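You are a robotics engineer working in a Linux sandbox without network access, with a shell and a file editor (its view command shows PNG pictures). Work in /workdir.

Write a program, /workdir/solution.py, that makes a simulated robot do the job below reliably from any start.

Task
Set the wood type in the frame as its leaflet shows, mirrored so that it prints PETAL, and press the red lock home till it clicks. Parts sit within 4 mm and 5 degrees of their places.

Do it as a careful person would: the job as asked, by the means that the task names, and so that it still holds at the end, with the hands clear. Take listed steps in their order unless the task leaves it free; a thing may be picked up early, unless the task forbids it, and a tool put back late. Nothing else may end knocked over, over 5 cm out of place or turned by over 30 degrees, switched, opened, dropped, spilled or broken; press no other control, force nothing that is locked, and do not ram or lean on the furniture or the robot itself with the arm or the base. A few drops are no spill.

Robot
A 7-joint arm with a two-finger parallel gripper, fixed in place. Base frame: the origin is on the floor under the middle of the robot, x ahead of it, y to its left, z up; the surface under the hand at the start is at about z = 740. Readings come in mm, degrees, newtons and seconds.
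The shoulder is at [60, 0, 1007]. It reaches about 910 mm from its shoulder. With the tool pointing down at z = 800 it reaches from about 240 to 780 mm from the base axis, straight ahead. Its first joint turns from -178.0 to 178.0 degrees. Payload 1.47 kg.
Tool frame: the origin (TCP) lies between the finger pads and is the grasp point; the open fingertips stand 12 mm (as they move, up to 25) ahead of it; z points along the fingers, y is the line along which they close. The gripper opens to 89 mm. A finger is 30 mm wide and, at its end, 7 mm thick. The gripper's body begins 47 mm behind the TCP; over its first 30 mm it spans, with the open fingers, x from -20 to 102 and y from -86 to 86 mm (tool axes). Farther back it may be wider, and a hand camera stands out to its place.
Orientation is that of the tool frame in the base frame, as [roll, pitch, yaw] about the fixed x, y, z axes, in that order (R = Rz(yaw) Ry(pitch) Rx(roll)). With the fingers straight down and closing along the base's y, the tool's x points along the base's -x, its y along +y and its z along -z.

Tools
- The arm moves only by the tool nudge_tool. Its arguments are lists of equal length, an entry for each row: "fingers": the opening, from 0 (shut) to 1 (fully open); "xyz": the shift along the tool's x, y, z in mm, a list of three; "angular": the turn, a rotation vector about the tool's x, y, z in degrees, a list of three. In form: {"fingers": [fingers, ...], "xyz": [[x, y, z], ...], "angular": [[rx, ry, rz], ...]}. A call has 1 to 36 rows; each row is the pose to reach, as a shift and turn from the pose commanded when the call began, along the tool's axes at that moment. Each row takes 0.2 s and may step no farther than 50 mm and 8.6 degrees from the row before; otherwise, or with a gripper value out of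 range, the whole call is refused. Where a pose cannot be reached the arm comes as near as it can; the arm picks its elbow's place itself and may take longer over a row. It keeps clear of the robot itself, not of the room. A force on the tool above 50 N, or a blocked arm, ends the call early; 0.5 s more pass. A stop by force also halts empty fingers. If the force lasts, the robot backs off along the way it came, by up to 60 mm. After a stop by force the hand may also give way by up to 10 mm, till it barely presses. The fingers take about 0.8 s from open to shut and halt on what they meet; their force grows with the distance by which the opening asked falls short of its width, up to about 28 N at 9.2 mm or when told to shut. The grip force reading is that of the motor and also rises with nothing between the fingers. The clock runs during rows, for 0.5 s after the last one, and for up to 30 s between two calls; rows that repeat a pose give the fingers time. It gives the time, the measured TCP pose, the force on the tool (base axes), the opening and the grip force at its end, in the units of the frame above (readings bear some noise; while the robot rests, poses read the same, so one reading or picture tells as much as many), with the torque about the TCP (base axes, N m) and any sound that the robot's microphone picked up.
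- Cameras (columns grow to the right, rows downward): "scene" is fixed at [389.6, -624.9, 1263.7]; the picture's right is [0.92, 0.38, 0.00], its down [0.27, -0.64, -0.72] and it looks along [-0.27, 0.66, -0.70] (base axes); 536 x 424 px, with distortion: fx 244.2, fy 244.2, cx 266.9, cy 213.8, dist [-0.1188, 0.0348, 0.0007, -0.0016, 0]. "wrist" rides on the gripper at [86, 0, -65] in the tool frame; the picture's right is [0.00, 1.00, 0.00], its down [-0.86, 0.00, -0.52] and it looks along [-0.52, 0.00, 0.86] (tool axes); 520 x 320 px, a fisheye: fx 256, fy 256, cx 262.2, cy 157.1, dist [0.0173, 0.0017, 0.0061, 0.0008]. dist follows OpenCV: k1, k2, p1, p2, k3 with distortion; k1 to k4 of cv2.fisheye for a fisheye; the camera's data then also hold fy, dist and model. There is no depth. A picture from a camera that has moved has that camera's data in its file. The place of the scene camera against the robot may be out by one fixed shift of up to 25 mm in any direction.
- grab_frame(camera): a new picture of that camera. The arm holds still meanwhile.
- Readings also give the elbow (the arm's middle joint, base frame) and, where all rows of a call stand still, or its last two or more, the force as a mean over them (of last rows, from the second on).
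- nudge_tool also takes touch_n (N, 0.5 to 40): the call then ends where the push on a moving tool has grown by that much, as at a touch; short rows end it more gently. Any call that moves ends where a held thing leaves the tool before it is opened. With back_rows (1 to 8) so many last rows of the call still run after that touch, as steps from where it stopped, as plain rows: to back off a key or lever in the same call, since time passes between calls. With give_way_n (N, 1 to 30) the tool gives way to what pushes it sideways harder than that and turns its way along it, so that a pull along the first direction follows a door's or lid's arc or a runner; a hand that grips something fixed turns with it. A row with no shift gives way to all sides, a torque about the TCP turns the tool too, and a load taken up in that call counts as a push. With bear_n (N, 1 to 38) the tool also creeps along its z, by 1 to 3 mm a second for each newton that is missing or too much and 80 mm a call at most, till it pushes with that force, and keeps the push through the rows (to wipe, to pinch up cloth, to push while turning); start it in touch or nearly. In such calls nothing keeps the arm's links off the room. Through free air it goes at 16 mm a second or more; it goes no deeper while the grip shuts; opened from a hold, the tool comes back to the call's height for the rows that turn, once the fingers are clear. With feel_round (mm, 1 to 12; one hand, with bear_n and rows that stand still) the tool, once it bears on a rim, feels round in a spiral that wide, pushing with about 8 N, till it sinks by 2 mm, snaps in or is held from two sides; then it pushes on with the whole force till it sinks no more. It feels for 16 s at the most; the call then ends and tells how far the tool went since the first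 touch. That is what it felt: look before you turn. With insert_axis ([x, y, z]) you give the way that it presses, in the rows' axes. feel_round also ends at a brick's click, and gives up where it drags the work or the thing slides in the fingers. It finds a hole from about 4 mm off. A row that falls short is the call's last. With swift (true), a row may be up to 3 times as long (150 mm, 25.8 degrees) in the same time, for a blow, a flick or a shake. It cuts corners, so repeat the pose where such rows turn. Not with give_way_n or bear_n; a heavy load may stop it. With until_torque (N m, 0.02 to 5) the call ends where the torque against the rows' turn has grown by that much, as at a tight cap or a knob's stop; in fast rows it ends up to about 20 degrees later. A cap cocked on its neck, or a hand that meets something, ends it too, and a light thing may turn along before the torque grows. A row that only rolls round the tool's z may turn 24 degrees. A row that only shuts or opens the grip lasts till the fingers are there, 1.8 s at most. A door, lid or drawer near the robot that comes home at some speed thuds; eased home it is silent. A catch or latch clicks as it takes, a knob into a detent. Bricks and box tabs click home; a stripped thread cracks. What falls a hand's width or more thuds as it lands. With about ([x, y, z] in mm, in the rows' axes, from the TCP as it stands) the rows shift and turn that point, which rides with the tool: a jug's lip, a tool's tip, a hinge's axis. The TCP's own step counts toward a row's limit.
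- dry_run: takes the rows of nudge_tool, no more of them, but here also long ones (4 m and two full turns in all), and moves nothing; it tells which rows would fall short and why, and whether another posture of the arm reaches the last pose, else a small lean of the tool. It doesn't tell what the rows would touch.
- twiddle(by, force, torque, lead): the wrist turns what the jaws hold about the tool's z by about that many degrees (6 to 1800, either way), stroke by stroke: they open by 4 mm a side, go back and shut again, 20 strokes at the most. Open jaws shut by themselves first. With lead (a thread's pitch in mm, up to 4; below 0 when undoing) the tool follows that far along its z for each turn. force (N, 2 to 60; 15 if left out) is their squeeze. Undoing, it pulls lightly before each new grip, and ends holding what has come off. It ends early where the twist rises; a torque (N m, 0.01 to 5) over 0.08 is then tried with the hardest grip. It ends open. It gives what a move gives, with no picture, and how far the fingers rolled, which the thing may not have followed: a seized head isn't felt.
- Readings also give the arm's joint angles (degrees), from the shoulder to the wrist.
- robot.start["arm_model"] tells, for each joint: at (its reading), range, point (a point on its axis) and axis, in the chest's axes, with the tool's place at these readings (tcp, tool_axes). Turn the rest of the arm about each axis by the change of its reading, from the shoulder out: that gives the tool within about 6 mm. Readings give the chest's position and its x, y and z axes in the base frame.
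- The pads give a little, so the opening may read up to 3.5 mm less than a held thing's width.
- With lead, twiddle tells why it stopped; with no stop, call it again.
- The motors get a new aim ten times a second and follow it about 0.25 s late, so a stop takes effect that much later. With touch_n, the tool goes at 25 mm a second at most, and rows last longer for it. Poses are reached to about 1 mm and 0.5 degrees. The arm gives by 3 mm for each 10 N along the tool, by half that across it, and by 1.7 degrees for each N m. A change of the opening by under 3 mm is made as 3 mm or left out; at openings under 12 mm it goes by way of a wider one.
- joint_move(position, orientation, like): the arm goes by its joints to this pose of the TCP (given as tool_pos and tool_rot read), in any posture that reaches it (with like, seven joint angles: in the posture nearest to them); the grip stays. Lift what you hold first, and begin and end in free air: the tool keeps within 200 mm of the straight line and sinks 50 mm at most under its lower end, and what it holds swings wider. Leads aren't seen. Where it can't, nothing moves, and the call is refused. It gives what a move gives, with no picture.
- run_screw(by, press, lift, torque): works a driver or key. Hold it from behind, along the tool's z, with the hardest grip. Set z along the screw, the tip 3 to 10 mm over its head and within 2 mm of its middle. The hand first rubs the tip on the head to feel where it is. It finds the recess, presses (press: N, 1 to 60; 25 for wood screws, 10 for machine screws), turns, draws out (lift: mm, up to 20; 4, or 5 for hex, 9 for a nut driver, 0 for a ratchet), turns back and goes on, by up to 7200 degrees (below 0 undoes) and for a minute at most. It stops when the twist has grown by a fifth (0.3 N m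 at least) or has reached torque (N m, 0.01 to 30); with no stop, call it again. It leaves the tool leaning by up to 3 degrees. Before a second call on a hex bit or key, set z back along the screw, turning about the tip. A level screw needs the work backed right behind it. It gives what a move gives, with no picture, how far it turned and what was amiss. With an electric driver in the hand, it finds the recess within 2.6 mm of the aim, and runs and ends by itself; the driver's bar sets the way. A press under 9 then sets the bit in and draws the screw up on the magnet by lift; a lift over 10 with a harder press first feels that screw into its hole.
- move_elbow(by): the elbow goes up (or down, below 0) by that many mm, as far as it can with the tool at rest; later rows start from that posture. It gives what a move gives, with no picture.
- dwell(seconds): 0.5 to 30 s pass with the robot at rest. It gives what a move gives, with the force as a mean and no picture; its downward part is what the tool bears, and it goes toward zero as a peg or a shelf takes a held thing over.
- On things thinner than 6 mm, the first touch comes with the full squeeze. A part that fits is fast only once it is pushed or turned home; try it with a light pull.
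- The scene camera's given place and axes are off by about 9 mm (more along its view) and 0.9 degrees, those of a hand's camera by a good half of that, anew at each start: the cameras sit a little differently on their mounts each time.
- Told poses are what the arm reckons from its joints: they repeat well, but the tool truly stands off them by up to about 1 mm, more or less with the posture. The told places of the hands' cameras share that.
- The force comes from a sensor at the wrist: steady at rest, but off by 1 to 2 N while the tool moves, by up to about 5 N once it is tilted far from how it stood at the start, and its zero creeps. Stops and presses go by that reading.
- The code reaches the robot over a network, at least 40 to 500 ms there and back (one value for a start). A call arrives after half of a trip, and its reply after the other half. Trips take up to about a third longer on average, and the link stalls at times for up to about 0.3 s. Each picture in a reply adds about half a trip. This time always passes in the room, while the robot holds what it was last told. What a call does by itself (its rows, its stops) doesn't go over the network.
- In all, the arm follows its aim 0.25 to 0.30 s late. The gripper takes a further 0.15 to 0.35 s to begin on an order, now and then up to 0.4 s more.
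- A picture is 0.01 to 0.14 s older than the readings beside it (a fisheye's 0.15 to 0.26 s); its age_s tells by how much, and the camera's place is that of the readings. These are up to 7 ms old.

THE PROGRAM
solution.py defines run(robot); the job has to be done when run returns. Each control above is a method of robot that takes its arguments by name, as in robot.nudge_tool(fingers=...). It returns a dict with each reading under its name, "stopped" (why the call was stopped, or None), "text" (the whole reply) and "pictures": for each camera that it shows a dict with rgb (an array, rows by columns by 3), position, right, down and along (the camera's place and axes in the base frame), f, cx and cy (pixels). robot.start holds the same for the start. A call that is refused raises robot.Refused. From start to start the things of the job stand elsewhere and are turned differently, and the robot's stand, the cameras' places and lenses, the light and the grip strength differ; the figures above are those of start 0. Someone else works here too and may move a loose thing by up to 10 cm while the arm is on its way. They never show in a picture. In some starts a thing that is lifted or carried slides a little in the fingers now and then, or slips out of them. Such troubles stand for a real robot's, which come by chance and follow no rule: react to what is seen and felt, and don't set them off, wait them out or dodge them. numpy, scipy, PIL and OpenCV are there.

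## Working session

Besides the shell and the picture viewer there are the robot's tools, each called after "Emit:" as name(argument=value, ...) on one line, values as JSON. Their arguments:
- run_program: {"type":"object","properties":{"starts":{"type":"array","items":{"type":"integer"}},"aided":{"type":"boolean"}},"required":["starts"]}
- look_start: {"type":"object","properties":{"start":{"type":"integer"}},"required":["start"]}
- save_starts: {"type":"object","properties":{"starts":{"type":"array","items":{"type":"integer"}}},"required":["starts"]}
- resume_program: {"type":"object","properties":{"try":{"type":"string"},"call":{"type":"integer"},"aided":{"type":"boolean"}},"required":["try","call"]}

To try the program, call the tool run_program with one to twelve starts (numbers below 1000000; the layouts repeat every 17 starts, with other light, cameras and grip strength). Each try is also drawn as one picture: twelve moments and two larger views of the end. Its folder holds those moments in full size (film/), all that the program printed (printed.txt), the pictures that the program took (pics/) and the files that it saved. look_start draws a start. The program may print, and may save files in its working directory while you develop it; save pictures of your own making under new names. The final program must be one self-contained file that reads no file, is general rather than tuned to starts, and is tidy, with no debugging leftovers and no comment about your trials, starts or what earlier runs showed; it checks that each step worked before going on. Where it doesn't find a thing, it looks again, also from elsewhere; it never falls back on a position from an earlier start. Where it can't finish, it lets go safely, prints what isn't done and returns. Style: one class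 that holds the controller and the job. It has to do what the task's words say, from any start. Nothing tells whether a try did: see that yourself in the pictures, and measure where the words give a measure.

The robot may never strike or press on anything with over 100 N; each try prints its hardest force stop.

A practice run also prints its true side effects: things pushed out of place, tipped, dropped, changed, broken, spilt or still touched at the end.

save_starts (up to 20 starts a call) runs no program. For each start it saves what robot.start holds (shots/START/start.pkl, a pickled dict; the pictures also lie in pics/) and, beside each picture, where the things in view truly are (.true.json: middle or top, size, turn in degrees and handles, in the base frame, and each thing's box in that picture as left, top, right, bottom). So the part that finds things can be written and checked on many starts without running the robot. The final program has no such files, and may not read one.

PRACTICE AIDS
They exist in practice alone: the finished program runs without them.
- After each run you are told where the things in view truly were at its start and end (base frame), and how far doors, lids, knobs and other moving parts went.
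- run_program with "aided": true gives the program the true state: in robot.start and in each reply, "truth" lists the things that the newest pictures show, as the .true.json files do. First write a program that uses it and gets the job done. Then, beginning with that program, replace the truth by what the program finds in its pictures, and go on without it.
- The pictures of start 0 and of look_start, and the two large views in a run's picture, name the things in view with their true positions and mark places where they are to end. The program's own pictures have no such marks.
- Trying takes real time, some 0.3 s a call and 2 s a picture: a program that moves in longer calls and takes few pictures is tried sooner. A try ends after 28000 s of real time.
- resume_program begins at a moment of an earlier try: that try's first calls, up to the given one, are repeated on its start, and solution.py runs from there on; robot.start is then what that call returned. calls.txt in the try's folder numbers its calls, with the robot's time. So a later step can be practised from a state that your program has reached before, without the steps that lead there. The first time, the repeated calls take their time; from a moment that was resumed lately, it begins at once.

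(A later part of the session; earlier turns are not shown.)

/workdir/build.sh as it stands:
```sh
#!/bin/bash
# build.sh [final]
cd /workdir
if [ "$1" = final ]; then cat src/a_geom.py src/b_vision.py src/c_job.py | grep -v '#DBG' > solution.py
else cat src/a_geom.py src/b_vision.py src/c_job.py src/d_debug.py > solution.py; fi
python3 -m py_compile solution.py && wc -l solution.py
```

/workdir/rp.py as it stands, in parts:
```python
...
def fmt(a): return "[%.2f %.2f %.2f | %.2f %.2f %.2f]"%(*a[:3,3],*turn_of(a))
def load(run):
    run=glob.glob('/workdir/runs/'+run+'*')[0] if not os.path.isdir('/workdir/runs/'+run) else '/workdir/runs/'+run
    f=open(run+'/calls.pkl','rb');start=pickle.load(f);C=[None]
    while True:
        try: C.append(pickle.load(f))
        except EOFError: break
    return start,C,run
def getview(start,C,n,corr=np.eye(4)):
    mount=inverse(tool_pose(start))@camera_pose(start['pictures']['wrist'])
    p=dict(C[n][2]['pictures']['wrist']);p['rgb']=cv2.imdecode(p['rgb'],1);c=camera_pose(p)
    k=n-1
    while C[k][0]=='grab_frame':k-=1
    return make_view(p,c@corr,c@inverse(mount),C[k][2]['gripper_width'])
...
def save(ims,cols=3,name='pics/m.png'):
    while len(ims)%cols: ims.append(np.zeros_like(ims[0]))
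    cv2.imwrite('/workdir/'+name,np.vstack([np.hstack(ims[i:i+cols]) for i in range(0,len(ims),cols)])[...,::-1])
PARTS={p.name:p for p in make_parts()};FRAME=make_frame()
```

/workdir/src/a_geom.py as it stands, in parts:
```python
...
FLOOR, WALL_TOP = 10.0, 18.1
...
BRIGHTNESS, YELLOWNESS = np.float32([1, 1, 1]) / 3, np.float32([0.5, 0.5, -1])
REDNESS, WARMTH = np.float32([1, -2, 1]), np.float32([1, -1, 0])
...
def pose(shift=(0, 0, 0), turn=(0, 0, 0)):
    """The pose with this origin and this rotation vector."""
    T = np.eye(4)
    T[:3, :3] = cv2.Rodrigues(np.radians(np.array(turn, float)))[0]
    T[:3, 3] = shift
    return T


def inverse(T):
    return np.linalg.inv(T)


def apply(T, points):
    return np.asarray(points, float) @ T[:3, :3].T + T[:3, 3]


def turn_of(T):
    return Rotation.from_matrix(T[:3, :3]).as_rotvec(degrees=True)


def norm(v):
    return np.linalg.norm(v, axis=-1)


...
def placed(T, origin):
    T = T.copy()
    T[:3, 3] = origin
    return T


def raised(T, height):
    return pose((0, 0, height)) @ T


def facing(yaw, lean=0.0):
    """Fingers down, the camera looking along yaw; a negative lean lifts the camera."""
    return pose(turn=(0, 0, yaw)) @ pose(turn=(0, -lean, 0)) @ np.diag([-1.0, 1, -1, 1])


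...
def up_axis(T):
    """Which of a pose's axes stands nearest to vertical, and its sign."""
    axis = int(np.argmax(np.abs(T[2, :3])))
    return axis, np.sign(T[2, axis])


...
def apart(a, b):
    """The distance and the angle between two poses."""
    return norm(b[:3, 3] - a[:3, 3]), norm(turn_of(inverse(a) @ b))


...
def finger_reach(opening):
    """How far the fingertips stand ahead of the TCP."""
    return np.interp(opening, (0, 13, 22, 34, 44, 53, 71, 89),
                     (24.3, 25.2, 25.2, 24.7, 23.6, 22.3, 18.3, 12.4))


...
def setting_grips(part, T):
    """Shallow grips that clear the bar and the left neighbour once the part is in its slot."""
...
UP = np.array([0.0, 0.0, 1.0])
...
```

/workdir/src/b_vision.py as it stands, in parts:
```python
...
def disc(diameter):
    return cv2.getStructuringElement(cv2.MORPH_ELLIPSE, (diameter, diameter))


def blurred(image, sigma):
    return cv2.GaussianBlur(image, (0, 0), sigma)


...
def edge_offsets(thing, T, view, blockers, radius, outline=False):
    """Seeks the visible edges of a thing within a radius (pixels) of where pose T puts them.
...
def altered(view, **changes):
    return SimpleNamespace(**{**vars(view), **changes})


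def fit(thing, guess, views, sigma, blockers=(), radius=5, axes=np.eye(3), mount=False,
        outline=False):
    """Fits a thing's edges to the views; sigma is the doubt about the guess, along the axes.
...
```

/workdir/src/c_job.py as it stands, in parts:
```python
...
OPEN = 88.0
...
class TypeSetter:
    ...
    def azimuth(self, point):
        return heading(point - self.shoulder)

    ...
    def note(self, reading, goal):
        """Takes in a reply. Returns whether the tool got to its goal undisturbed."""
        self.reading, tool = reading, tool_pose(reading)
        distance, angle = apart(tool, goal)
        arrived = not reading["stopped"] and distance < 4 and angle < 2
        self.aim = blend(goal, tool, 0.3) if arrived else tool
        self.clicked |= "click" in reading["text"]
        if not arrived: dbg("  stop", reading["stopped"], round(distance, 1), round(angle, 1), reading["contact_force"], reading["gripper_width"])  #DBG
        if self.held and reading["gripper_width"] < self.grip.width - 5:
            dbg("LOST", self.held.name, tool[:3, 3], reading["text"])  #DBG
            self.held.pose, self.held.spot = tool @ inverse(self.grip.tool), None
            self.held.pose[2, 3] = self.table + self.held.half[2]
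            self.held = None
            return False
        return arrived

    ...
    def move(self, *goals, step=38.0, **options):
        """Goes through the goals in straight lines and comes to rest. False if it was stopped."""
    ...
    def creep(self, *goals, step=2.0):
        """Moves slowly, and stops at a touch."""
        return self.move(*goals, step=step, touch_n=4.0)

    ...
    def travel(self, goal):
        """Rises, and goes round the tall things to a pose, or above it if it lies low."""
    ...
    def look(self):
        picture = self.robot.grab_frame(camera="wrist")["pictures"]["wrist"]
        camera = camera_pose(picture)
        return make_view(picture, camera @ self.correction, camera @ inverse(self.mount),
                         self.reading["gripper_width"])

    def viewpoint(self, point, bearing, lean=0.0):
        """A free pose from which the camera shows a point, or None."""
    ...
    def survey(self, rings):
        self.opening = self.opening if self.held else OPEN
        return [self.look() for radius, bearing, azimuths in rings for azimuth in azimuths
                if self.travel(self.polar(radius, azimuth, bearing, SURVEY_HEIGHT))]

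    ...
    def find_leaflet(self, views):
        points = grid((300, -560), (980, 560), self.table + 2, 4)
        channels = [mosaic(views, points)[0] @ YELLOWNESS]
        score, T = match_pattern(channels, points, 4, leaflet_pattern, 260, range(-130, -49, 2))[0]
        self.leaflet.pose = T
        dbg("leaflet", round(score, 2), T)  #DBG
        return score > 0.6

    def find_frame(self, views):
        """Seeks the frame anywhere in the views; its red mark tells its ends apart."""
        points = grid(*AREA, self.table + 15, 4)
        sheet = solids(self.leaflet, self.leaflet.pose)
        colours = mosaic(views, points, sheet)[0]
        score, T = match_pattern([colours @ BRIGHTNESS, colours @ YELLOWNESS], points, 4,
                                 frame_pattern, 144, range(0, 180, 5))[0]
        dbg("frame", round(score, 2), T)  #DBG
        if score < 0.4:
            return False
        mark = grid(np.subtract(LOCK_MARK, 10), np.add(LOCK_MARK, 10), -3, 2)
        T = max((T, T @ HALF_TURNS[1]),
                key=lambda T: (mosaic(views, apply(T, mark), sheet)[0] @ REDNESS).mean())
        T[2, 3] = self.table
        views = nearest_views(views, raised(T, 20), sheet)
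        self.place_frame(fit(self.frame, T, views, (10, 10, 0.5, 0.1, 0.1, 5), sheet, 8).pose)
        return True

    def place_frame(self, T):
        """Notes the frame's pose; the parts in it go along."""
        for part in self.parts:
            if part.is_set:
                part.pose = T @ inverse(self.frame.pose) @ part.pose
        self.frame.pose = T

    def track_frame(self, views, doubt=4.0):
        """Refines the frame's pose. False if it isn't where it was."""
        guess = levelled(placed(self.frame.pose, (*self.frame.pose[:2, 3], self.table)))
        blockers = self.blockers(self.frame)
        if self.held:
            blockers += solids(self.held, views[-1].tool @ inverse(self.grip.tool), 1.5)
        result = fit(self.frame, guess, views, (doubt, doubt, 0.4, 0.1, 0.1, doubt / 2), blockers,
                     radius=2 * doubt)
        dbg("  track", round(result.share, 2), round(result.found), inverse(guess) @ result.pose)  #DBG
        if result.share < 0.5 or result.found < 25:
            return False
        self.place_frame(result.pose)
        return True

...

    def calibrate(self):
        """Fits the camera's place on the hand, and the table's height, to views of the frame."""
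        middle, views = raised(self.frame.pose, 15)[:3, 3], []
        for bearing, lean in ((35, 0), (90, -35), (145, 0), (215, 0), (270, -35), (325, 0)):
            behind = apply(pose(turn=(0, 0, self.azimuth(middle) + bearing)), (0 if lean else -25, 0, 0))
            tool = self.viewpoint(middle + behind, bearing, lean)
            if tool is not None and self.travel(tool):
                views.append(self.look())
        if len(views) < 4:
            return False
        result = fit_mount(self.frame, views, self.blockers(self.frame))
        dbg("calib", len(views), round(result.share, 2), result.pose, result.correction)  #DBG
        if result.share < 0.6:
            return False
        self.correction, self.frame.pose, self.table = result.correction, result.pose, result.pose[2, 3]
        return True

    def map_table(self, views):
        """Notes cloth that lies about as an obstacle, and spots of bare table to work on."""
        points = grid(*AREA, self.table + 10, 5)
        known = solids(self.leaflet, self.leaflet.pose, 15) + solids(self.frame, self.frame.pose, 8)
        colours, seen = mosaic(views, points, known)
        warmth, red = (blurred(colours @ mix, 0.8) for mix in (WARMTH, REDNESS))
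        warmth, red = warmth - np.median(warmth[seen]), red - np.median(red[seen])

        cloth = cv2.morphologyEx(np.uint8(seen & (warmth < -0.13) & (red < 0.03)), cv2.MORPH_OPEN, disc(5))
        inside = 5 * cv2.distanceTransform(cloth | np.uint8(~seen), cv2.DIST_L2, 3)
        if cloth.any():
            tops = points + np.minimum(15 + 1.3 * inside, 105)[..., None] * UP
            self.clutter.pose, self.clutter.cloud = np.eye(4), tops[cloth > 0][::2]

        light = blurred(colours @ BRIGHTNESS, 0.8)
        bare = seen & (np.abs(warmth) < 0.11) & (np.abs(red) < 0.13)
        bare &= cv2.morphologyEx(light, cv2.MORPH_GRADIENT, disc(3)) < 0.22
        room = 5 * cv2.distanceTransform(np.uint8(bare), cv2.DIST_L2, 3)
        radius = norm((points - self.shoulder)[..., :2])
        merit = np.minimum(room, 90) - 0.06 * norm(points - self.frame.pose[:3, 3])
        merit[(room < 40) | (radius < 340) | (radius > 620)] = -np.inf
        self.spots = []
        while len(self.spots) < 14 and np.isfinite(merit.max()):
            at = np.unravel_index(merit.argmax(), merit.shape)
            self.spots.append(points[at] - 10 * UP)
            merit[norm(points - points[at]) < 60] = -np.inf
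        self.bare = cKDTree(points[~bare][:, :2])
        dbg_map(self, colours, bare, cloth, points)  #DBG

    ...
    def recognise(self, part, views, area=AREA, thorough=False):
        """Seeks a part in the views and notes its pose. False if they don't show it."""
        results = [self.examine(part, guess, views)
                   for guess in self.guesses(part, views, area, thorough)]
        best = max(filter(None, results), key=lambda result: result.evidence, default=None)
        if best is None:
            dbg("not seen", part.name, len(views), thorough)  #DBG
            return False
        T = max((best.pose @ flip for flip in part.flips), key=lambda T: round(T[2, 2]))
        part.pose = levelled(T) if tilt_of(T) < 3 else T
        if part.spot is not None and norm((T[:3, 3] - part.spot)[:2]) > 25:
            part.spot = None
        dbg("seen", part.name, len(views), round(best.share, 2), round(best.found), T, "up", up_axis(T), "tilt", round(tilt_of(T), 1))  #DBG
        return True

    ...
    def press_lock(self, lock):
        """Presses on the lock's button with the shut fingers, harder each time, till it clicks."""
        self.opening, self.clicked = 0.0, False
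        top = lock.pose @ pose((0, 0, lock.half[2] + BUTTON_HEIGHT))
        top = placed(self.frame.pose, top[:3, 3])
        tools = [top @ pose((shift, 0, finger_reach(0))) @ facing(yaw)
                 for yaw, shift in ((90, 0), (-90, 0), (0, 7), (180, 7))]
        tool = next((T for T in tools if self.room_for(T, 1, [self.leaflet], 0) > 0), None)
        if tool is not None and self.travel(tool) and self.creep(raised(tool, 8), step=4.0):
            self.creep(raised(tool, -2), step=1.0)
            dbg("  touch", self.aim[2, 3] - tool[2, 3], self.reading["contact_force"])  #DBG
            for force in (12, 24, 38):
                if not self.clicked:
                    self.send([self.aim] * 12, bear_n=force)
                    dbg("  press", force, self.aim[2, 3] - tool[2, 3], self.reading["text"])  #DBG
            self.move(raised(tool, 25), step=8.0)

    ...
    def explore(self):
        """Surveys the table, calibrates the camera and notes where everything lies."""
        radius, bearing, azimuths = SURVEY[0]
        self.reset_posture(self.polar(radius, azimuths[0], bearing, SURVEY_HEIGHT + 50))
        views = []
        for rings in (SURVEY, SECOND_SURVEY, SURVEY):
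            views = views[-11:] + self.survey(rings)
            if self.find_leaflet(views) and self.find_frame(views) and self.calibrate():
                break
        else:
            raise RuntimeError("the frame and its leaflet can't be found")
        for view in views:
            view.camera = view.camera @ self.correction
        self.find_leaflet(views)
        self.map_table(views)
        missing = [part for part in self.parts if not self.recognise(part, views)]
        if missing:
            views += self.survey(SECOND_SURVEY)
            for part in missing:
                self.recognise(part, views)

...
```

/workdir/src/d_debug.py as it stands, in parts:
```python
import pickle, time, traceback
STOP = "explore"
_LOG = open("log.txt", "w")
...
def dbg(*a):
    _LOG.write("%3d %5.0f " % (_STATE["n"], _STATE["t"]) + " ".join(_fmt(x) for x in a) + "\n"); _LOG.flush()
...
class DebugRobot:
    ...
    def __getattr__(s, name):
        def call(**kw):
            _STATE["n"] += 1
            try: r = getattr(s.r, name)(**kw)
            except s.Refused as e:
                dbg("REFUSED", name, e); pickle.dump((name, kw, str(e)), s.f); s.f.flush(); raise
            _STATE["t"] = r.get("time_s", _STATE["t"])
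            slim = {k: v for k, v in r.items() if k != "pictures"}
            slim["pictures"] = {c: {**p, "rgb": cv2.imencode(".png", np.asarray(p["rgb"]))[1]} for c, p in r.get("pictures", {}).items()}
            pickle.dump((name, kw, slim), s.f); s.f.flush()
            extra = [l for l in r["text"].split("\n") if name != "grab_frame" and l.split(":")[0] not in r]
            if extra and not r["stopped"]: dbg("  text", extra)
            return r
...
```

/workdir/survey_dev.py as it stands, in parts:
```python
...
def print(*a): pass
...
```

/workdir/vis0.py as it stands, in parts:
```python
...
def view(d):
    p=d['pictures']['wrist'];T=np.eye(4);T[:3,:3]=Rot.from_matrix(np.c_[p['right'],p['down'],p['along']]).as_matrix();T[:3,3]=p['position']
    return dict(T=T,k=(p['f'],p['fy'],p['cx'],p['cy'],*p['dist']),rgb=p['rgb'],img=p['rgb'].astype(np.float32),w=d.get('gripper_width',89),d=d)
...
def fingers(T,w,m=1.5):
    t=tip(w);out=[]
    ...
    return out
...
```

```bash
cd /workdir && python3 - <<'E'
c=open('src/c_job.py').read()
old=c[c.index('    def calibrate(self):'):c.index('    def map_table')]
new='''    def feel_floor(self, frame):
        """Touches the frame's floor with the shut fingers. Returns the floor's height, or None."""
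        self.opening = 0.0
        middle = frame[:3, 3] + FLOOR * UP
        tool = placed(facing(self.azimuth(middle) + 300), middle + finger_reach(0) * UP)
        height = None
        if self.travel(tool) and self.creep(raised(tool, 6), step=5.0):
            if not self.creep(raised(tool, -5), step=1.0):
                self.move(raised(self.aim, -1.8))
                height = self.reading["tool_pos"][2] - finger_reach(0)
                dbg("floor", height, self.reading["contact_force"])  #DBG
        self.move(raised(tool, 30))
        return height

    def calibrate(self):
        """Fits the camera's place on the hand, and the table's height, to views of the frame."""
        middle, views = raised(self.frame.pose, 15)[:3, 3], []
        self.opening, self.correction = OPEN, np.eye(4)
        for bearing, lean in ((35, 0), (90, -35), (145, 0), (215, 0), (270, -35), (325, 0)):
            tool = self.viewpoint(middle, bearing, lean)
            if tool is not None and self.travel(tool):
                views.append(self.look())
        if len(views) < 4 or not self.find_frame(views):
            return False
        blockers, T = self.blockers(self.frame), self.frame.pose
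        result = fit(self.frame, T, views, (10, 10, 5, 0.2, 0.2, 3), blockers, 20, mount=True, outline=True)
        dbg("rough", len(views), round(result.share, 2), result.pose, result.correction)  #DBG
        if result.share < 0.45 or norm(result.pose[:2, 3] - middle[:2]) > 30:
            return False
        floor = self.feel_floor(result.pose)
        if floor is None:
            return False
        self.table = floor - FLOOR
        result.pose[2, 3] = self.table
        for radius, outline in ((8, True), (3, False)):
            self.correction = self.correction @ result.correction
            views = [altered(view, camera=view.camera @ result.correction) for view in views]
            result = fit(self.frame, result.pose, views, (5, 5, 0.01, 0.2, 0.2, 2), blockers, radius,
                         mount=True, outline=outline)
        self.correction, self.frame.pose = self.correction @ result.correction, result.pose
        dbg("calib", round(result.share, 2), result.pose, self.correction)  #DBG
        return result.share > 0.55

'''
c=c.replace(old,new)
c=c.replace('''        self.place_frame(fit(self.frame, T, views, (10, 10, 0.5, 0.1, 0.1, 5), sheet, 8).pose)
        return True''','''        self.place_frame(fit(self.frame, T, views, (10, 10, 0.5, 0.1, 0.1, 5), sheet, 12, outline=True).pose)
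        return True''')
old=c[c.index("        result = fit(self.frame, guess, views, (doubt, doubt"):c.index('        dbg("  track"')]
new='''        sigma = (doubt, doubt, 0.4, 0.1, 0.1, doubt / 2)
        rough = fit(self.frame, guess, views, sigma, blockers, 3 * doubt, outline=True).pose
        result = max((fit(self.frame, T, views, sigma, blockers, 3) for T in (guess, rough)),
                     key=lambda result: result.share)
'''
c=c.replace(old,new)
c=c.replace('''            views = views[-11:] + self.survey(rings)
            if self.find_leaflet(views) and self.find_frame(views) and self.calibrate():
                break''','''            self.correction = np.eye(4)
            views = self.survey(rings)
            if self.find_leaflet(views) and self.find_frame(views) and (self.calibrate() or self.calibrate()):
                break''')
open('src/c_job.py','w').write(c)
E
python3 - <<'E'
import cv2,glob,numpy as np
ims=[cv2.imread(f) for f in sorted(glob.glob('/workdir/runs/009*/map.png'))]
ims+= [np.zeros_like(ims[0])]*(8-len(ims))
cv2.imwrite('/workdir/pics/m.png',cv2.resize(np.vstack([np.hstack(ims[:4]),np.hstack(ims[4:])]),None,fx=1.4,fy=1.4))
E
grep -h "not seen\|seen" runs/009_start2[1369]/log.txt runs/009_start19/log.txt| cut -c1-100 | grep -v " 11 0.[89]"
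```

```text
 35    56 seen bar 11 0.73 418 [660.2 -296.2 754.5 | -1.1 0.2 89.6] up (2, np.float64(1.0)) tilt 1.0
 35    56 seen fern 11 0.73 354 [579.3 -283.8 756.4 | 2.0 -0.7 -77.6] up (2, np.float64(1.0)) tilt 1
 35    56 not seen lock 11 False
 58   104 seen lock 22 0.89 194 [447.1 -417.5 747.5 | -24.2 87.1 24.5] up (0, np.float64(-1.0)) tilt
 35    62 seen bar 11 0.66 174 [774.0 -307.1 755.8 | 70.0 75.5 68.4] up (1, np.float64(1.0)) tilt 4.
 35    62 seen fern 11 0.55 251 [717.6 -266.8 764.2 | 0.8 -0.9 -131.1] up (2, np.float64(1.0)) tilt 
 35    62 not seen L 11 False
 35    62 not seen A 11 False
 35    62 not seen T 11 False
 35    62 seen E 11 0.59 250 [712.6 40.4 763.3 | -0.4 -0.9 -158.4] up (2, np.float64(1.0)) tilt 0.7
 35    62 not seen P 11 False
 35    62 not seen tulip 11 False
 35    62 not seen lock 11 False
 58   113 not seen L 22 False
 58   113 seen A 22 0.56 239 [769.1 304.3 766.5 | 0.1 1.0 111.2] up (2, np.float64(1.0)) tilt 0.9
 58   113 not seen T 22 False
 58   113 seen P 22 0.6 350 [666.0 226.2 766.2 | -0.8 0.3 -85.7] up (2, np.float64(1.0)) tilt 0.8
 58   113 not seen tulip 22 False
 58   113 not seen lock 22 False
 35    61 seen bar 11 0.69 466 [609.6 -245.4 752.5 | -1.6 -1.6 89.9] up (2, np.float64(1.0)) tilt 2.
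 35    61 seen fern 11 0.76 486 [519.4 -245.0 756.6 | 0.2 -0.0 -90.1] up (2, np.float64(1.0)) tilt 0
 35    61 not seen T 11 False
 58   112 seen T 22 0.78 325 [782.4 257.0 747.9 | -2.3 2.7 -146.3] up (2, np.float64(1.0)) tilt 2.7
104   186 seen bar 22 0.59 348 [659.7 -296.1 754.0 | -3.4 -3.3 89.8] up (2, np.float64(1.0)) tilt 4.
104   186 seen fern 22 0.6 437 [569.5 -295.6 758.0 | 0.4 0.7 -90.3] up (2, np.float64(1.0)) tilt 0.7
104   186 seen L 22 0.63 290 [492.7 415.9 752.1 | -1.8 -1.3 64.5] up (2, np.float64(1.0)) tilt 2.2
104   186 seen A 22 0.69 470 [624.4 266.9 757.6 | -2.5 -1.7 141.2] up (2, np.float64(1.0)) tilt 2.3
104   186 seen T 22 0.64 416 [419.7 114.7 752.2 | 1.8 2.7 -10.6] up (2, np.float64(1.0)) tilt 3.3
104   186 not seen E 22 False
104   186 seen P 22 0.65 401 [592.3 198.4 757.3 | -0.2 0.6 95.1] up (2, np.float64(1.0)) tilt 0.5
104   186 seen tulip 22 0.63 388 [654.5 188.9 757.5 | 0.1 -1.0 -90.6] up (2, np.float64(1.0)) tilt 0
104   186 seen lock 22 0.73 116 [596.2 -489.4 748.8 | -22.9 86.5 23.9] up (0, np.float64(-1.0)) tilt
127   243 seen E 33 0.62 394 [551.5 -201.5 753.8 | -3.3 2.2 116.7] up (2, np.float64(1.0)) tilt 3.3
```

View /workdir/pics/m.png

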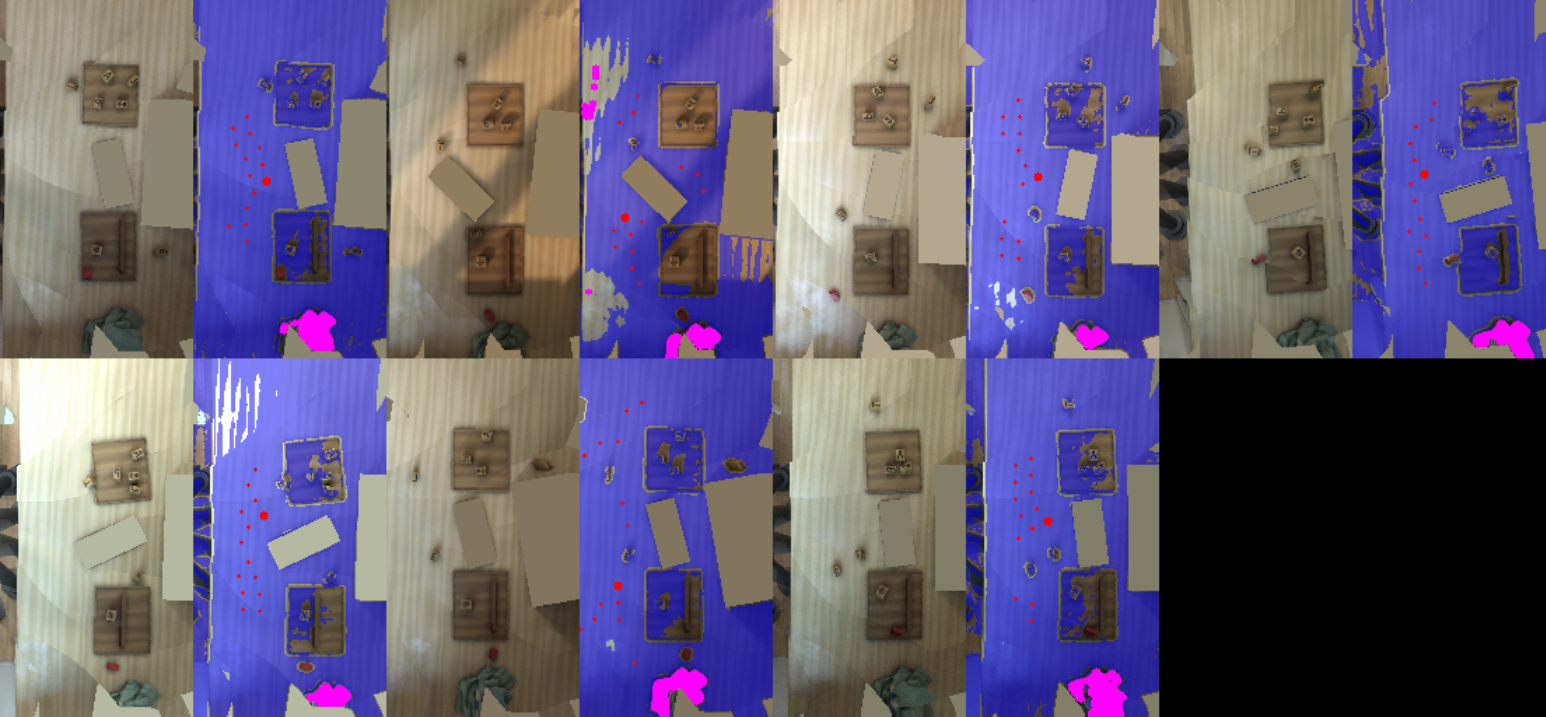

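```bash
cd /workdir && python3 - <<'E'
c=open('src/c_job.py').read()
old=c[c.index("        warmth, red = (blurred(colours @ mix"):c.index("        radius = norm((points - self.shoulder)")]
new='''        warmth, red, light = (blurred(colours @ mix, 0.8) - np.median(colours[seen] @ mix)
                              for mix in (WARMTH, REDNESS, BRIGHTNESS))

        cloth = np.uint8(seen & (warmth < -0.13) & (red < 0.03) & (light < 0.1))
        cloth = cv2.morphologyEx(cloth, cv2.MORPH_OPEN, disc(5))
        inside = 5 * cv2.distanceTransform(cloth | np.uint8(~seen), cv2.DIST_L2, 3)
        if cloth.any():
            tops = points + np.minimum(15 + 1.3 * inside, 105)[..., None] * UP
            self.clutter.pose, self.clutter.cloud = np.eye(4), tops[cloth > 0][::2]

        plain = seen & (np.abs(warmth) < 0.11) & (np.abs(red) < 0.13)
        plain &= cv2.morphologyEx(light, cv2.MORPH_GRADIENT, disc(3)) < 0.2
        regions = cv2.connectedComponents(cv2.erode(np.uint8(plain), disc(3)), connectivity=4)[1]
        bare = regions == np.bincount(regions[regions > 0], minlength=2).argmax()
        room = 5 * cv2.distanceTransform(np.uint8(bare), cv2.DIST_L2, 3)
'''
c=c.replace(old,new)
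open('src/c_job.py','w').write(c)
E
cat > t11.py <<'E'
from rp import *
import rp
start,C,run=load('008');fits=pickle.load(open(run+'/fits.pkl','rb'))
V=[getview(start,C,n) for n in range(25,36,2)]
r=fit(FRAME,pose((545.8,-35.6,740),(0,0,-87.6)),V,(10,10,.01,.2,.2,3),[],20,mount=True,outline=True)
q=fit(FRAME,r.pose,[altered(v,camera=v.camera@r.correction) for v in V],(10,10,.01,.2,.2,3),[],3,mount=True);corr=r.correction@q.correction
print(fmt(corr));np.save('C8.npy',corr)
sets=[('fern',(92,94)),('L',(114,116,119)),('L',(149,151,154)),('A',(241,243)),('A',(276,278,281)),('E',(448,450,453))]
for name,ns in sets:
    P=[f for f in fits if f[0]==ns[1] and f[1]==name][0][2];W=[getview(start,C,n,corr) for n in ns];p=PARTS[name]
    r=fit(p,P,W,(3,3,3,5,5,5),[],3);print(name,fmt(r.pose),'%.2f'%r.share)
    acc={}
    for v in W:
        pts,gain,off,w,clear=edge_offsets(p,r.pose,v,[],1.5)
        loc=apply(inverse(r.pose),pts);idx=cKDTree(p.edges[:,:3]).query(loc)[1];e=p.edges[idx]
        for row,g,o,c in zip(e,gain@r.pose[:3,:3],off,clear):
            if np.any(row[12:15]): k='inktop' if row[2]>p.half[2]+.3 else 'inkbase';d=row[12:15]
            else:
                sight=apply(inverse(r.pose),v.camera[:3,3])-row[:3];cr=min(row[6:9]@sight,row[9:12]@sight)>0
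                k=('top' if row[2]>p.half[2]-.2 else 'bot' if row[2]<-p.half[2]+.2 else 'vert')+('C' if cr else 'S');d=(row[6:9]+row[9:12]) if not cr else UP if k!='vertC' else row[6:9]
            acc.setdefault(k,[]).append((o*np.sign(g@d)/norm(g),c,abs(o)<.8))
    print('   ',' '.join('%s %.2f(%d,%.0f%%)'%(k,np.average([a[0] for a in x],weights=[a[1]+1e-6 for a in x]),len(x),100*np.mean([a[1]*a[2] for a in x])) for k,x in sorted(acc.items())))
print('held')
for n in (47,49,52,80,82,102,104,124,126,159,161,246+5,253):
    if C[n][0]!='grab_frame':continue
    f=[f for f in fits if f[0]==n][-1];v=getview(start,C,n,corr);p=PARTS[f[1]]
    g=min(setting_grips(p,f[2]),key=lambda g:apart(v.tool@inverse(g.tool),f[2])[1]);G=v.tool@inverse(g.tool)
    r=fit(p,G,[v],(3,.5,2,.5,4,.7),[],8,axes=v.tool[:3,:3]);d=inverse(v.tool)@r.pose@inverse(G)@v.tool
    print(n,f[1],'%.2f %d'%(r.share,r.found),(v.tool[:3,:3].T@(r.pose-G)[:3,3]),turn_of(d))
E
python3 t11.py
```

```text
[3.19 -4.24 6.49 | 0.76 -0.02 -0.51]
fern [520.56 -295.24 758.18 | 0.35 0.47 -89.80] 0.90
    botS 0.41(30,52%) inkbase -0.06(110,99%) inktop 0.01(122,92%) topC -0.09(46,100%) topS 0.15(74,96%) vertC 0.39(11,46%) vertS 0.04(33,94%)
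L [416.10 -111.63 752.21 | 0.53 -1.65 20.82] 0.92
    botS 0.47(41,48%) inkbase -0.05(90,100%) inktop -0.03(102,97%) topC -0.09(57,86%) topS 0.03(93,92%) vertC -0.16(11,91%) vertS 0.02(55,96%)
L [399.67 16.99 752.28 | -0.99 -1.48 -87.55] 0.95
    botS 0.22(66,86%) inkbase -0.03(93,100%) inktop -0.03(99,100%) topC -0.00(66,100%) topS 0.09(84,88%) vertC -0.20(22,95%) vertS 0.03(66,92%)
A [596.62 302.99 758.86 | 0.29 -0.00 -45.46] 0.89
    botS 0.29(58,52%) inkbase 0.01(88,100%) inktop 0.02(98,100%) topC -0.02(58,100%) topS -0.00(58,92%) vertC -0.00(22,95%) vertS -0.03(44,67%)
A [399.50 15.86 752.35 | -0.88 -1.12 -83.69] 0.89
    botS 0.34(74,62%) inkbase -0.03(129,100%) inktop -0.06(145,97%) topC 0.08(74,75%) topS 0.03(100,88%) vertC -0.11(22,100%) vertS 0.07(66,89%)
E [654.31 -88.59 752.57 | 0.87 -1.07 59.14] 0.76
    botS 0.31(57,52%) inkbase 0.01(145,81%) inktop 0.03(156,74%) topC -0.14(66,71%) topS 0.09(84,71%) vertC -0.07(22,84%) vertS 0.09(60,98%)
held
47 bar 1.00 95 [ 0.47 -0.95  0.1 ] [0.01 1.34 0.16]
49 bar 0.92 87 [ 0.57 -0.81 -0.14] [-0.13  1.05  0.11]
52 bar 0.93 88 [ 0.52 -0.89 -0.21] [-0.12  1.14  0.15]
80 bar 1.00 95 [ 1.11 -0.95 -0.83] [0.1  1.66 0.16]
82 bar 0.94 88 [ 1.22 -0.82 -0.8 ] [-0.07  1.91  0.12]
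102 fern 0.74 120 [ 0.35 -0.92 -2.14] [-0.27  1.35  0.1 ]
104 fern 0.70 114 [ 0.74 -0.85 -2.3 ] [-0.28  1.87  0.13]
124 L 0.82 108 [ 0.59 -0.78 -2.5 ] [-0.06  2.46 -0.02]
126 L 0.78 103 [ 0.51 -0.8  -2.53] [-0.1   2.13  0.11]
159 L 0.47 62 [ 0.53 -0.79 -2.39] [-0.22  0.47  0.15]
161 L 0.86 114 [ 0.36 -0.8  -2.35] [-0.09  2.5   0.01]
251 A 0.64 101 [-1.1  -0.79 -1.48] [-0.09  2.61 -0.1 ]
253 A 0.82 130 [-0.77 -0.87 -1.95] [-0.1   2.17 -0.02]
```

```bash
cd /workdir && for h in "23.0, 23.8" "23.3, 24.1"; do sed -i "s/^BLOCK_DEPTH, BLOCK_HEIGHT, INK_HEIGHT = .*/BLOCK_DEPTH, BLOCK_HEIGHT, INK_HEIGHT = 34.0, $h/" src/a_geom.py; python3 t11.py | grep -v " bar "; done
```

```text
[3.19 -4.24 6.49 | 0.76 -0.02 -0.51]
fern [520.59 -295.30 757.95 | 0.21 0.13 -89.73] 0.92
    botS 0.23(30,71%) inkbase -0.03(110,97%) inktop 0.03(122,91%) topC -0.06(30,100%) topS 0.13(90,100%) vertS 0.10(44,78%)
L [416.03 -111.68 751.99 | 0.30 -1.23 20.86] 0.93
    botS 0.29(41,57%) inkbase -0.03(90,100%) inktop -0.01(102,97%) topC -0.06(57,84%) topS 0.00(93,94%) vertC -0.13(11,91%) vertS 0.01(55,96%)
L [399.68 17.08 752.07 | -0.57 -1.06 -87.58] 0.97
    botS 0.11(66,97%) inkbase -0.02(93,100%) inktop -0.01(99,100%) topC -0.00(66,100%) topS 0.01(84,90%) vertC -0.14(22,100%) vertS 0.05(66,94%)
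A [596.62 302.99 758.61 | 0.24 0.05 -45.46] 0.90
    botS 0.17(58,58%) inkbase 0.03(88,100%) inktop 0.04(98,100%) topC -0.02(58,100%) topS -0.03(58,92%) vertC 0.00(22,95%) vertS -0.01(44,68%)
A [399.48 15.91 752.09 | -0.72 -0.86 -83.71] 0.91
    botS 0.23(74,82%) inkbase -0.01(129,100%) inktop -0.04(145,97%) topC 0.07(74,73%) topS -0.02(100,87%) vertC -0.07(22,95%) vertS 0.08(66,90%)
E [654.30 -88.63 752.35 | 0.68 -0.86 59.15] 0.78
    botS 0.20(58,64%) inkbase 0.02(147,78%) inktop 0.05(156,75%) topC -0.16(66,71%) topS 0.08(84,74%) vertC -0.04(22,88%) vertS 0.10(61,98%)
held
102 fern 0.75 122 [-0.18 -0.89 -1.26] [-0.26  0.72  0.19]
104 fern 0.76 122 [ 0.37 -0.87 -1.6 ] [-0.16  1.32  0.05]
124 L 0.83 110 [ 0.08 -0.78 -1.77] [-0.03  1.56 -0.1 ]
126 L 0.86 114 [-0.04 -0.79 -1.65] [-0.04  1.69 -0.07]
159 L 0.89 118 [-0.02 -0.79 -1.7 ] [-0.08  1.56 -0.09]
161 L 0.87 116 [-0.08 -0.79 -1.66] [-0.06  1.67 -0.15]
251 A 0.87 139 [-1.16 -0.83 -1.29] [-0.14  1.39 -0.14]
253 A 0.90 143 [-1.12 -0.87 -1.29] [-0.18  1.54 -0.09]
[3.19 -4.24 6.49 | 0.76 -0.02 -0.51]
fern [520.60 -295.34 757.82 | 0.09 -0.03 -89.69] 0.93
    botS 0.13(30,80%) inkbase -0.02(110,97%) inktop 0.02(122,91%) topC -0.06(30,100%) topS 0.11(90,100%) vertS 0.10(44,79%)
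L [415.99 -111.71 751.86 | 0.19 -1.02 20.88] 0.94
    botS 0.19(41,71%) inkbase -0.03(90,100%) inktop -0.01(102,97%) topC -0.04(57,84%) topS -0.01(93,93%) vertC -0.11(11,91%) vertS 0.01(55,96%)
L [399.69 17.12 751.95 | -0.38 -0.86 -87.59] 0.97
    botS 0.06(66,95%) inkbase -0.02(93,100%) inktop -0.02(99,100%) topC 0.00(66,100%) topS -0.01(84,90%) vertC -0.11(22,100%) vertS 0.04(66,92%)
A [596.61 302.99 758.47 | 0.23 0.08 -45.46] 0.90
    botS 0.10(58,60%) inkbase 0.03(88,100%) inktop 0.03(98,100%) topC -0.02(58,100%) topS -0.03(58,92%) vertC 0.00(22,95%) vertS -0.01(44,67%)
A [399.47 15.94 751.95 | -0.66 -0.69 -83.69] 0.92
    botS 0.15(74,92%) inkbase -0.01(129,100%) inktop -0.05(145,97%) topC 0.08(74,72%) topS -0.03(100,88%) vertC -0.04(22,95%) vertS 0.09(66,90%)
E [654.30 -88.65 752.23 | 0.57 -0.75 59.16] 0.78
    botS 0.13(58,66%) inkbase 0.02(148,77%) inktop 0.03(156,76%) topC -0.16(66,73%) topS 0.06(84,74%) vertC -0.03(22,88%) vertS 0.10(61,98%)
held
102 fern 0.77 126 [-0.36 -0.88 -0.9 ] [-0.23  0.43  0.24]
104 fern 0.75 122 [ 0.09 -0.85 -1.11] [-0.16  1.12  0.06]
124 L 0.84 112 [-0.26 -0.8  -1.3 ] [-0.    1.14 -0.13]
126 L 0.87 115 [-0.37 -0.81 -1.18] [-0.    1.36 -0.1 ]
159 L 0.89 118 [-0.38 -0.81 -1.21] [-0.07  1.18 -0.11]
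161 L 0.87 116 [-0.41 -0.81 -1.19] [-0.01  1.27 -0.16]
251 A 0.87 140 [-1.62 -0.78 -0.66] [-0.16  1.12 -0.14]
253 A 0.92 146 [-1.65 -0.8  -0.6 ] [-0.23  1.25 -0.08]
```

```bash
cd /workdir && sed -i 's/^STOP = "explore"/STOP = None/' src/d_debug.py && python3 - <<'E'
c=open('/workdir/src/c_job.py').read()
c=c.replace('dbg("  stop", reading["stopped"], round','dbg("  stop", (reading["stopped"] or "short")[:45], round')
c=c.replace('dbg("LOST", self.held.name, tool[:3, 3], reading["text"])','dbg("LOST", self.held.name, tool[:3, 3], reading["text"].split("chest axes")[-1].split("\\n")[1:])')
c=c.replace('"up", up_axis(T), "tilt"','"up", "%d%+d" % up_axis(T), "tilt"')
c=c.replace('self.aim[2, 3] - tool[2, 3], self.reading["text"])','self.aim[2, 3] - tool[2, 3], self.reading["contact_force"], self.reading["text"].split("chest axes")[-1].split("\\n")[1:])')
open('/workdir/src/c_job.py','w').write(c)
d=open('/workdir/src/d_debug.py').read()
d=d.replace('and l.split(":")[0] not in r]','and l.split(":")[0] not in r and not l.startswith("joints allow")]')
open('/workdir/src/d_debug.py','w').write(d)
E
./build.sh
```

```text
1524 solution.py
```

Emit:
run_program(starts=[17,22])

```text
start 17: the program ran to its end; ended at 1020 s after 490 calls; force stops 0; side effects: none; picture: runs/010_start17/film.png
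truly, at the start (base frame, mm): type frame middle [545.0, -35.0, 749.0], turned -88.0 degrees; fern ornament block middle [520.0, -295.0, 758.0], turned -90.0 degrees; letter l block middle [415.0, -111.0, 752.0], turned 21.0 degrees; letter a block middle [596.0, 303.0, 758.0], turned -45.0 degrees; letter t block middle [533.0, 161.0, 758.0], turned 137.0 degrees; letter e block middle [654.0, -89.0, 752.0], turned 59.0 degrees; letter p block middle [529.0, 240.0, 758.0], turned -89.0 degrees; tulip ornament block middle [614.0, 207.0, 758.0], turned -89.0 degrees; spacing bar middle [610.0, -295.0, 754.0], turned -90.0 degrees; red spring lock middle [417.0, -251.0, 749.0], turned -81.0 degrees; type block board middle [573.0, 241.0, 744.0], turned -89.0 degrees; type setting leaflet middle [800.0, -19.0, 873.0], turned -87.0 degrees
truly, at the end (base frame, mm): letter p block middle [244.0, 113.0, 752.0], turned -106.0 degrees; tulip ornament block middle [614.0, 207.0, 758.0], turned -89.0 degrees; red spring lock middle [417.0, -251.0, 749.0], turned -81.0 degrees; type block board middle [573.0, 241.0, 744.0], turned -89.0 degrees
Not done: the part P can't be found. Still to set: P, tulip, lock; the lock isn't home.

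start 22: the program ran to its end; ended at 1164 s after 490 calls; force stops 0; side effects: none; picture: runs/010_start22/film.png
truly, at the start (base frame, mm): type frame middle [558.0, -33.0, 749.0], turned 128.0 degrees; fern ornament block middle [516.0, -270.0, 758.0], turned 84.0 degrees; letter l block middle [643.0, 143.0, 758.0], turned -23.0 degrees; letter a block middle [548.0, 279.0, 758.0], turned 167.0 degrees; letter t block middle [471.0, 401.0, 752.0], turned -19.0 degrees; letter e block middle [488.0, -214.0, 758.0], turned -19.0 degrees; letter p block middle [520.0, 225.0, 758.0], turned -90.0 degrees; tulip ornament block middle [605.0, 190.0, 758.0], turned -90.0 degrees; spacing bar middle [610.0, -295.0, 754.0], turned -90.0 degrees; red spring lock middle [505.0, -480.0, 749.0], turned -24.0 degrees
truly, at the end (base frame, mm): type frame middle [558.0, -33.0, 749.0], turned 128.0 degrees; fern ornament block middle [613.0, -91.0, 762.0], turned 128.0 degrees; letter l block middle [597.0, -72.0, 762.0], turned 128.0 degrees; letter a block middle [584.0, -53.0, 762.0], turned 128.0 degrees; letter t block middle [567.0, -34.0, 762.0], turned 128.0 degrees; letter e block middle [553.0, -16.0, 762.0], turned 128.0 degrees; letter p block middle [541.0, 1.0, 762.0], turned 128.0 degrees; tulip ornament block middle [526.0, 19.0, 762.0], turned 128.0 degrees; spacing bar middle [544.0, -44.0, 758.0], turned -52.0 degrees; red spring lock middle [512.0, 39.0, 761.0], turned -52.0 degrees; type block board middle [565.0, 225.0, 744.0], turned -90.0 degrees; type setting leaflet middle [812.0, 15.0, 873.0], turned -91.0 degrees; type lock board middle [565.0, -295.0, 744.0], turned -90.0 degrees
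Not done: the lock doesn't click. Still to set: nothing; the lock isn't home.
```

```bash
cd /workdir && ls runs && wc -l src/*.py
```

```text
002_start1
003_start14
004_start14
005_start14
006_start0
006_start1
006_start10
006_start11
006_start2
006_start3
006_start4
006_start5
006_start6
006_start7
006_start8
006_start9
007_start29
007_start30
007_start31
007_start32
007_start33
008_start0
009_start18
009_start19
009_start20
009_start21
009_start23
009_start25
009_start26
009_start27
009_start28
010_start17
010_start22
  380 src/a_geom.py
  329 src/b_vision.py
  768 src/c_job.py
   47 src/d_debug.py
 1524 total
```

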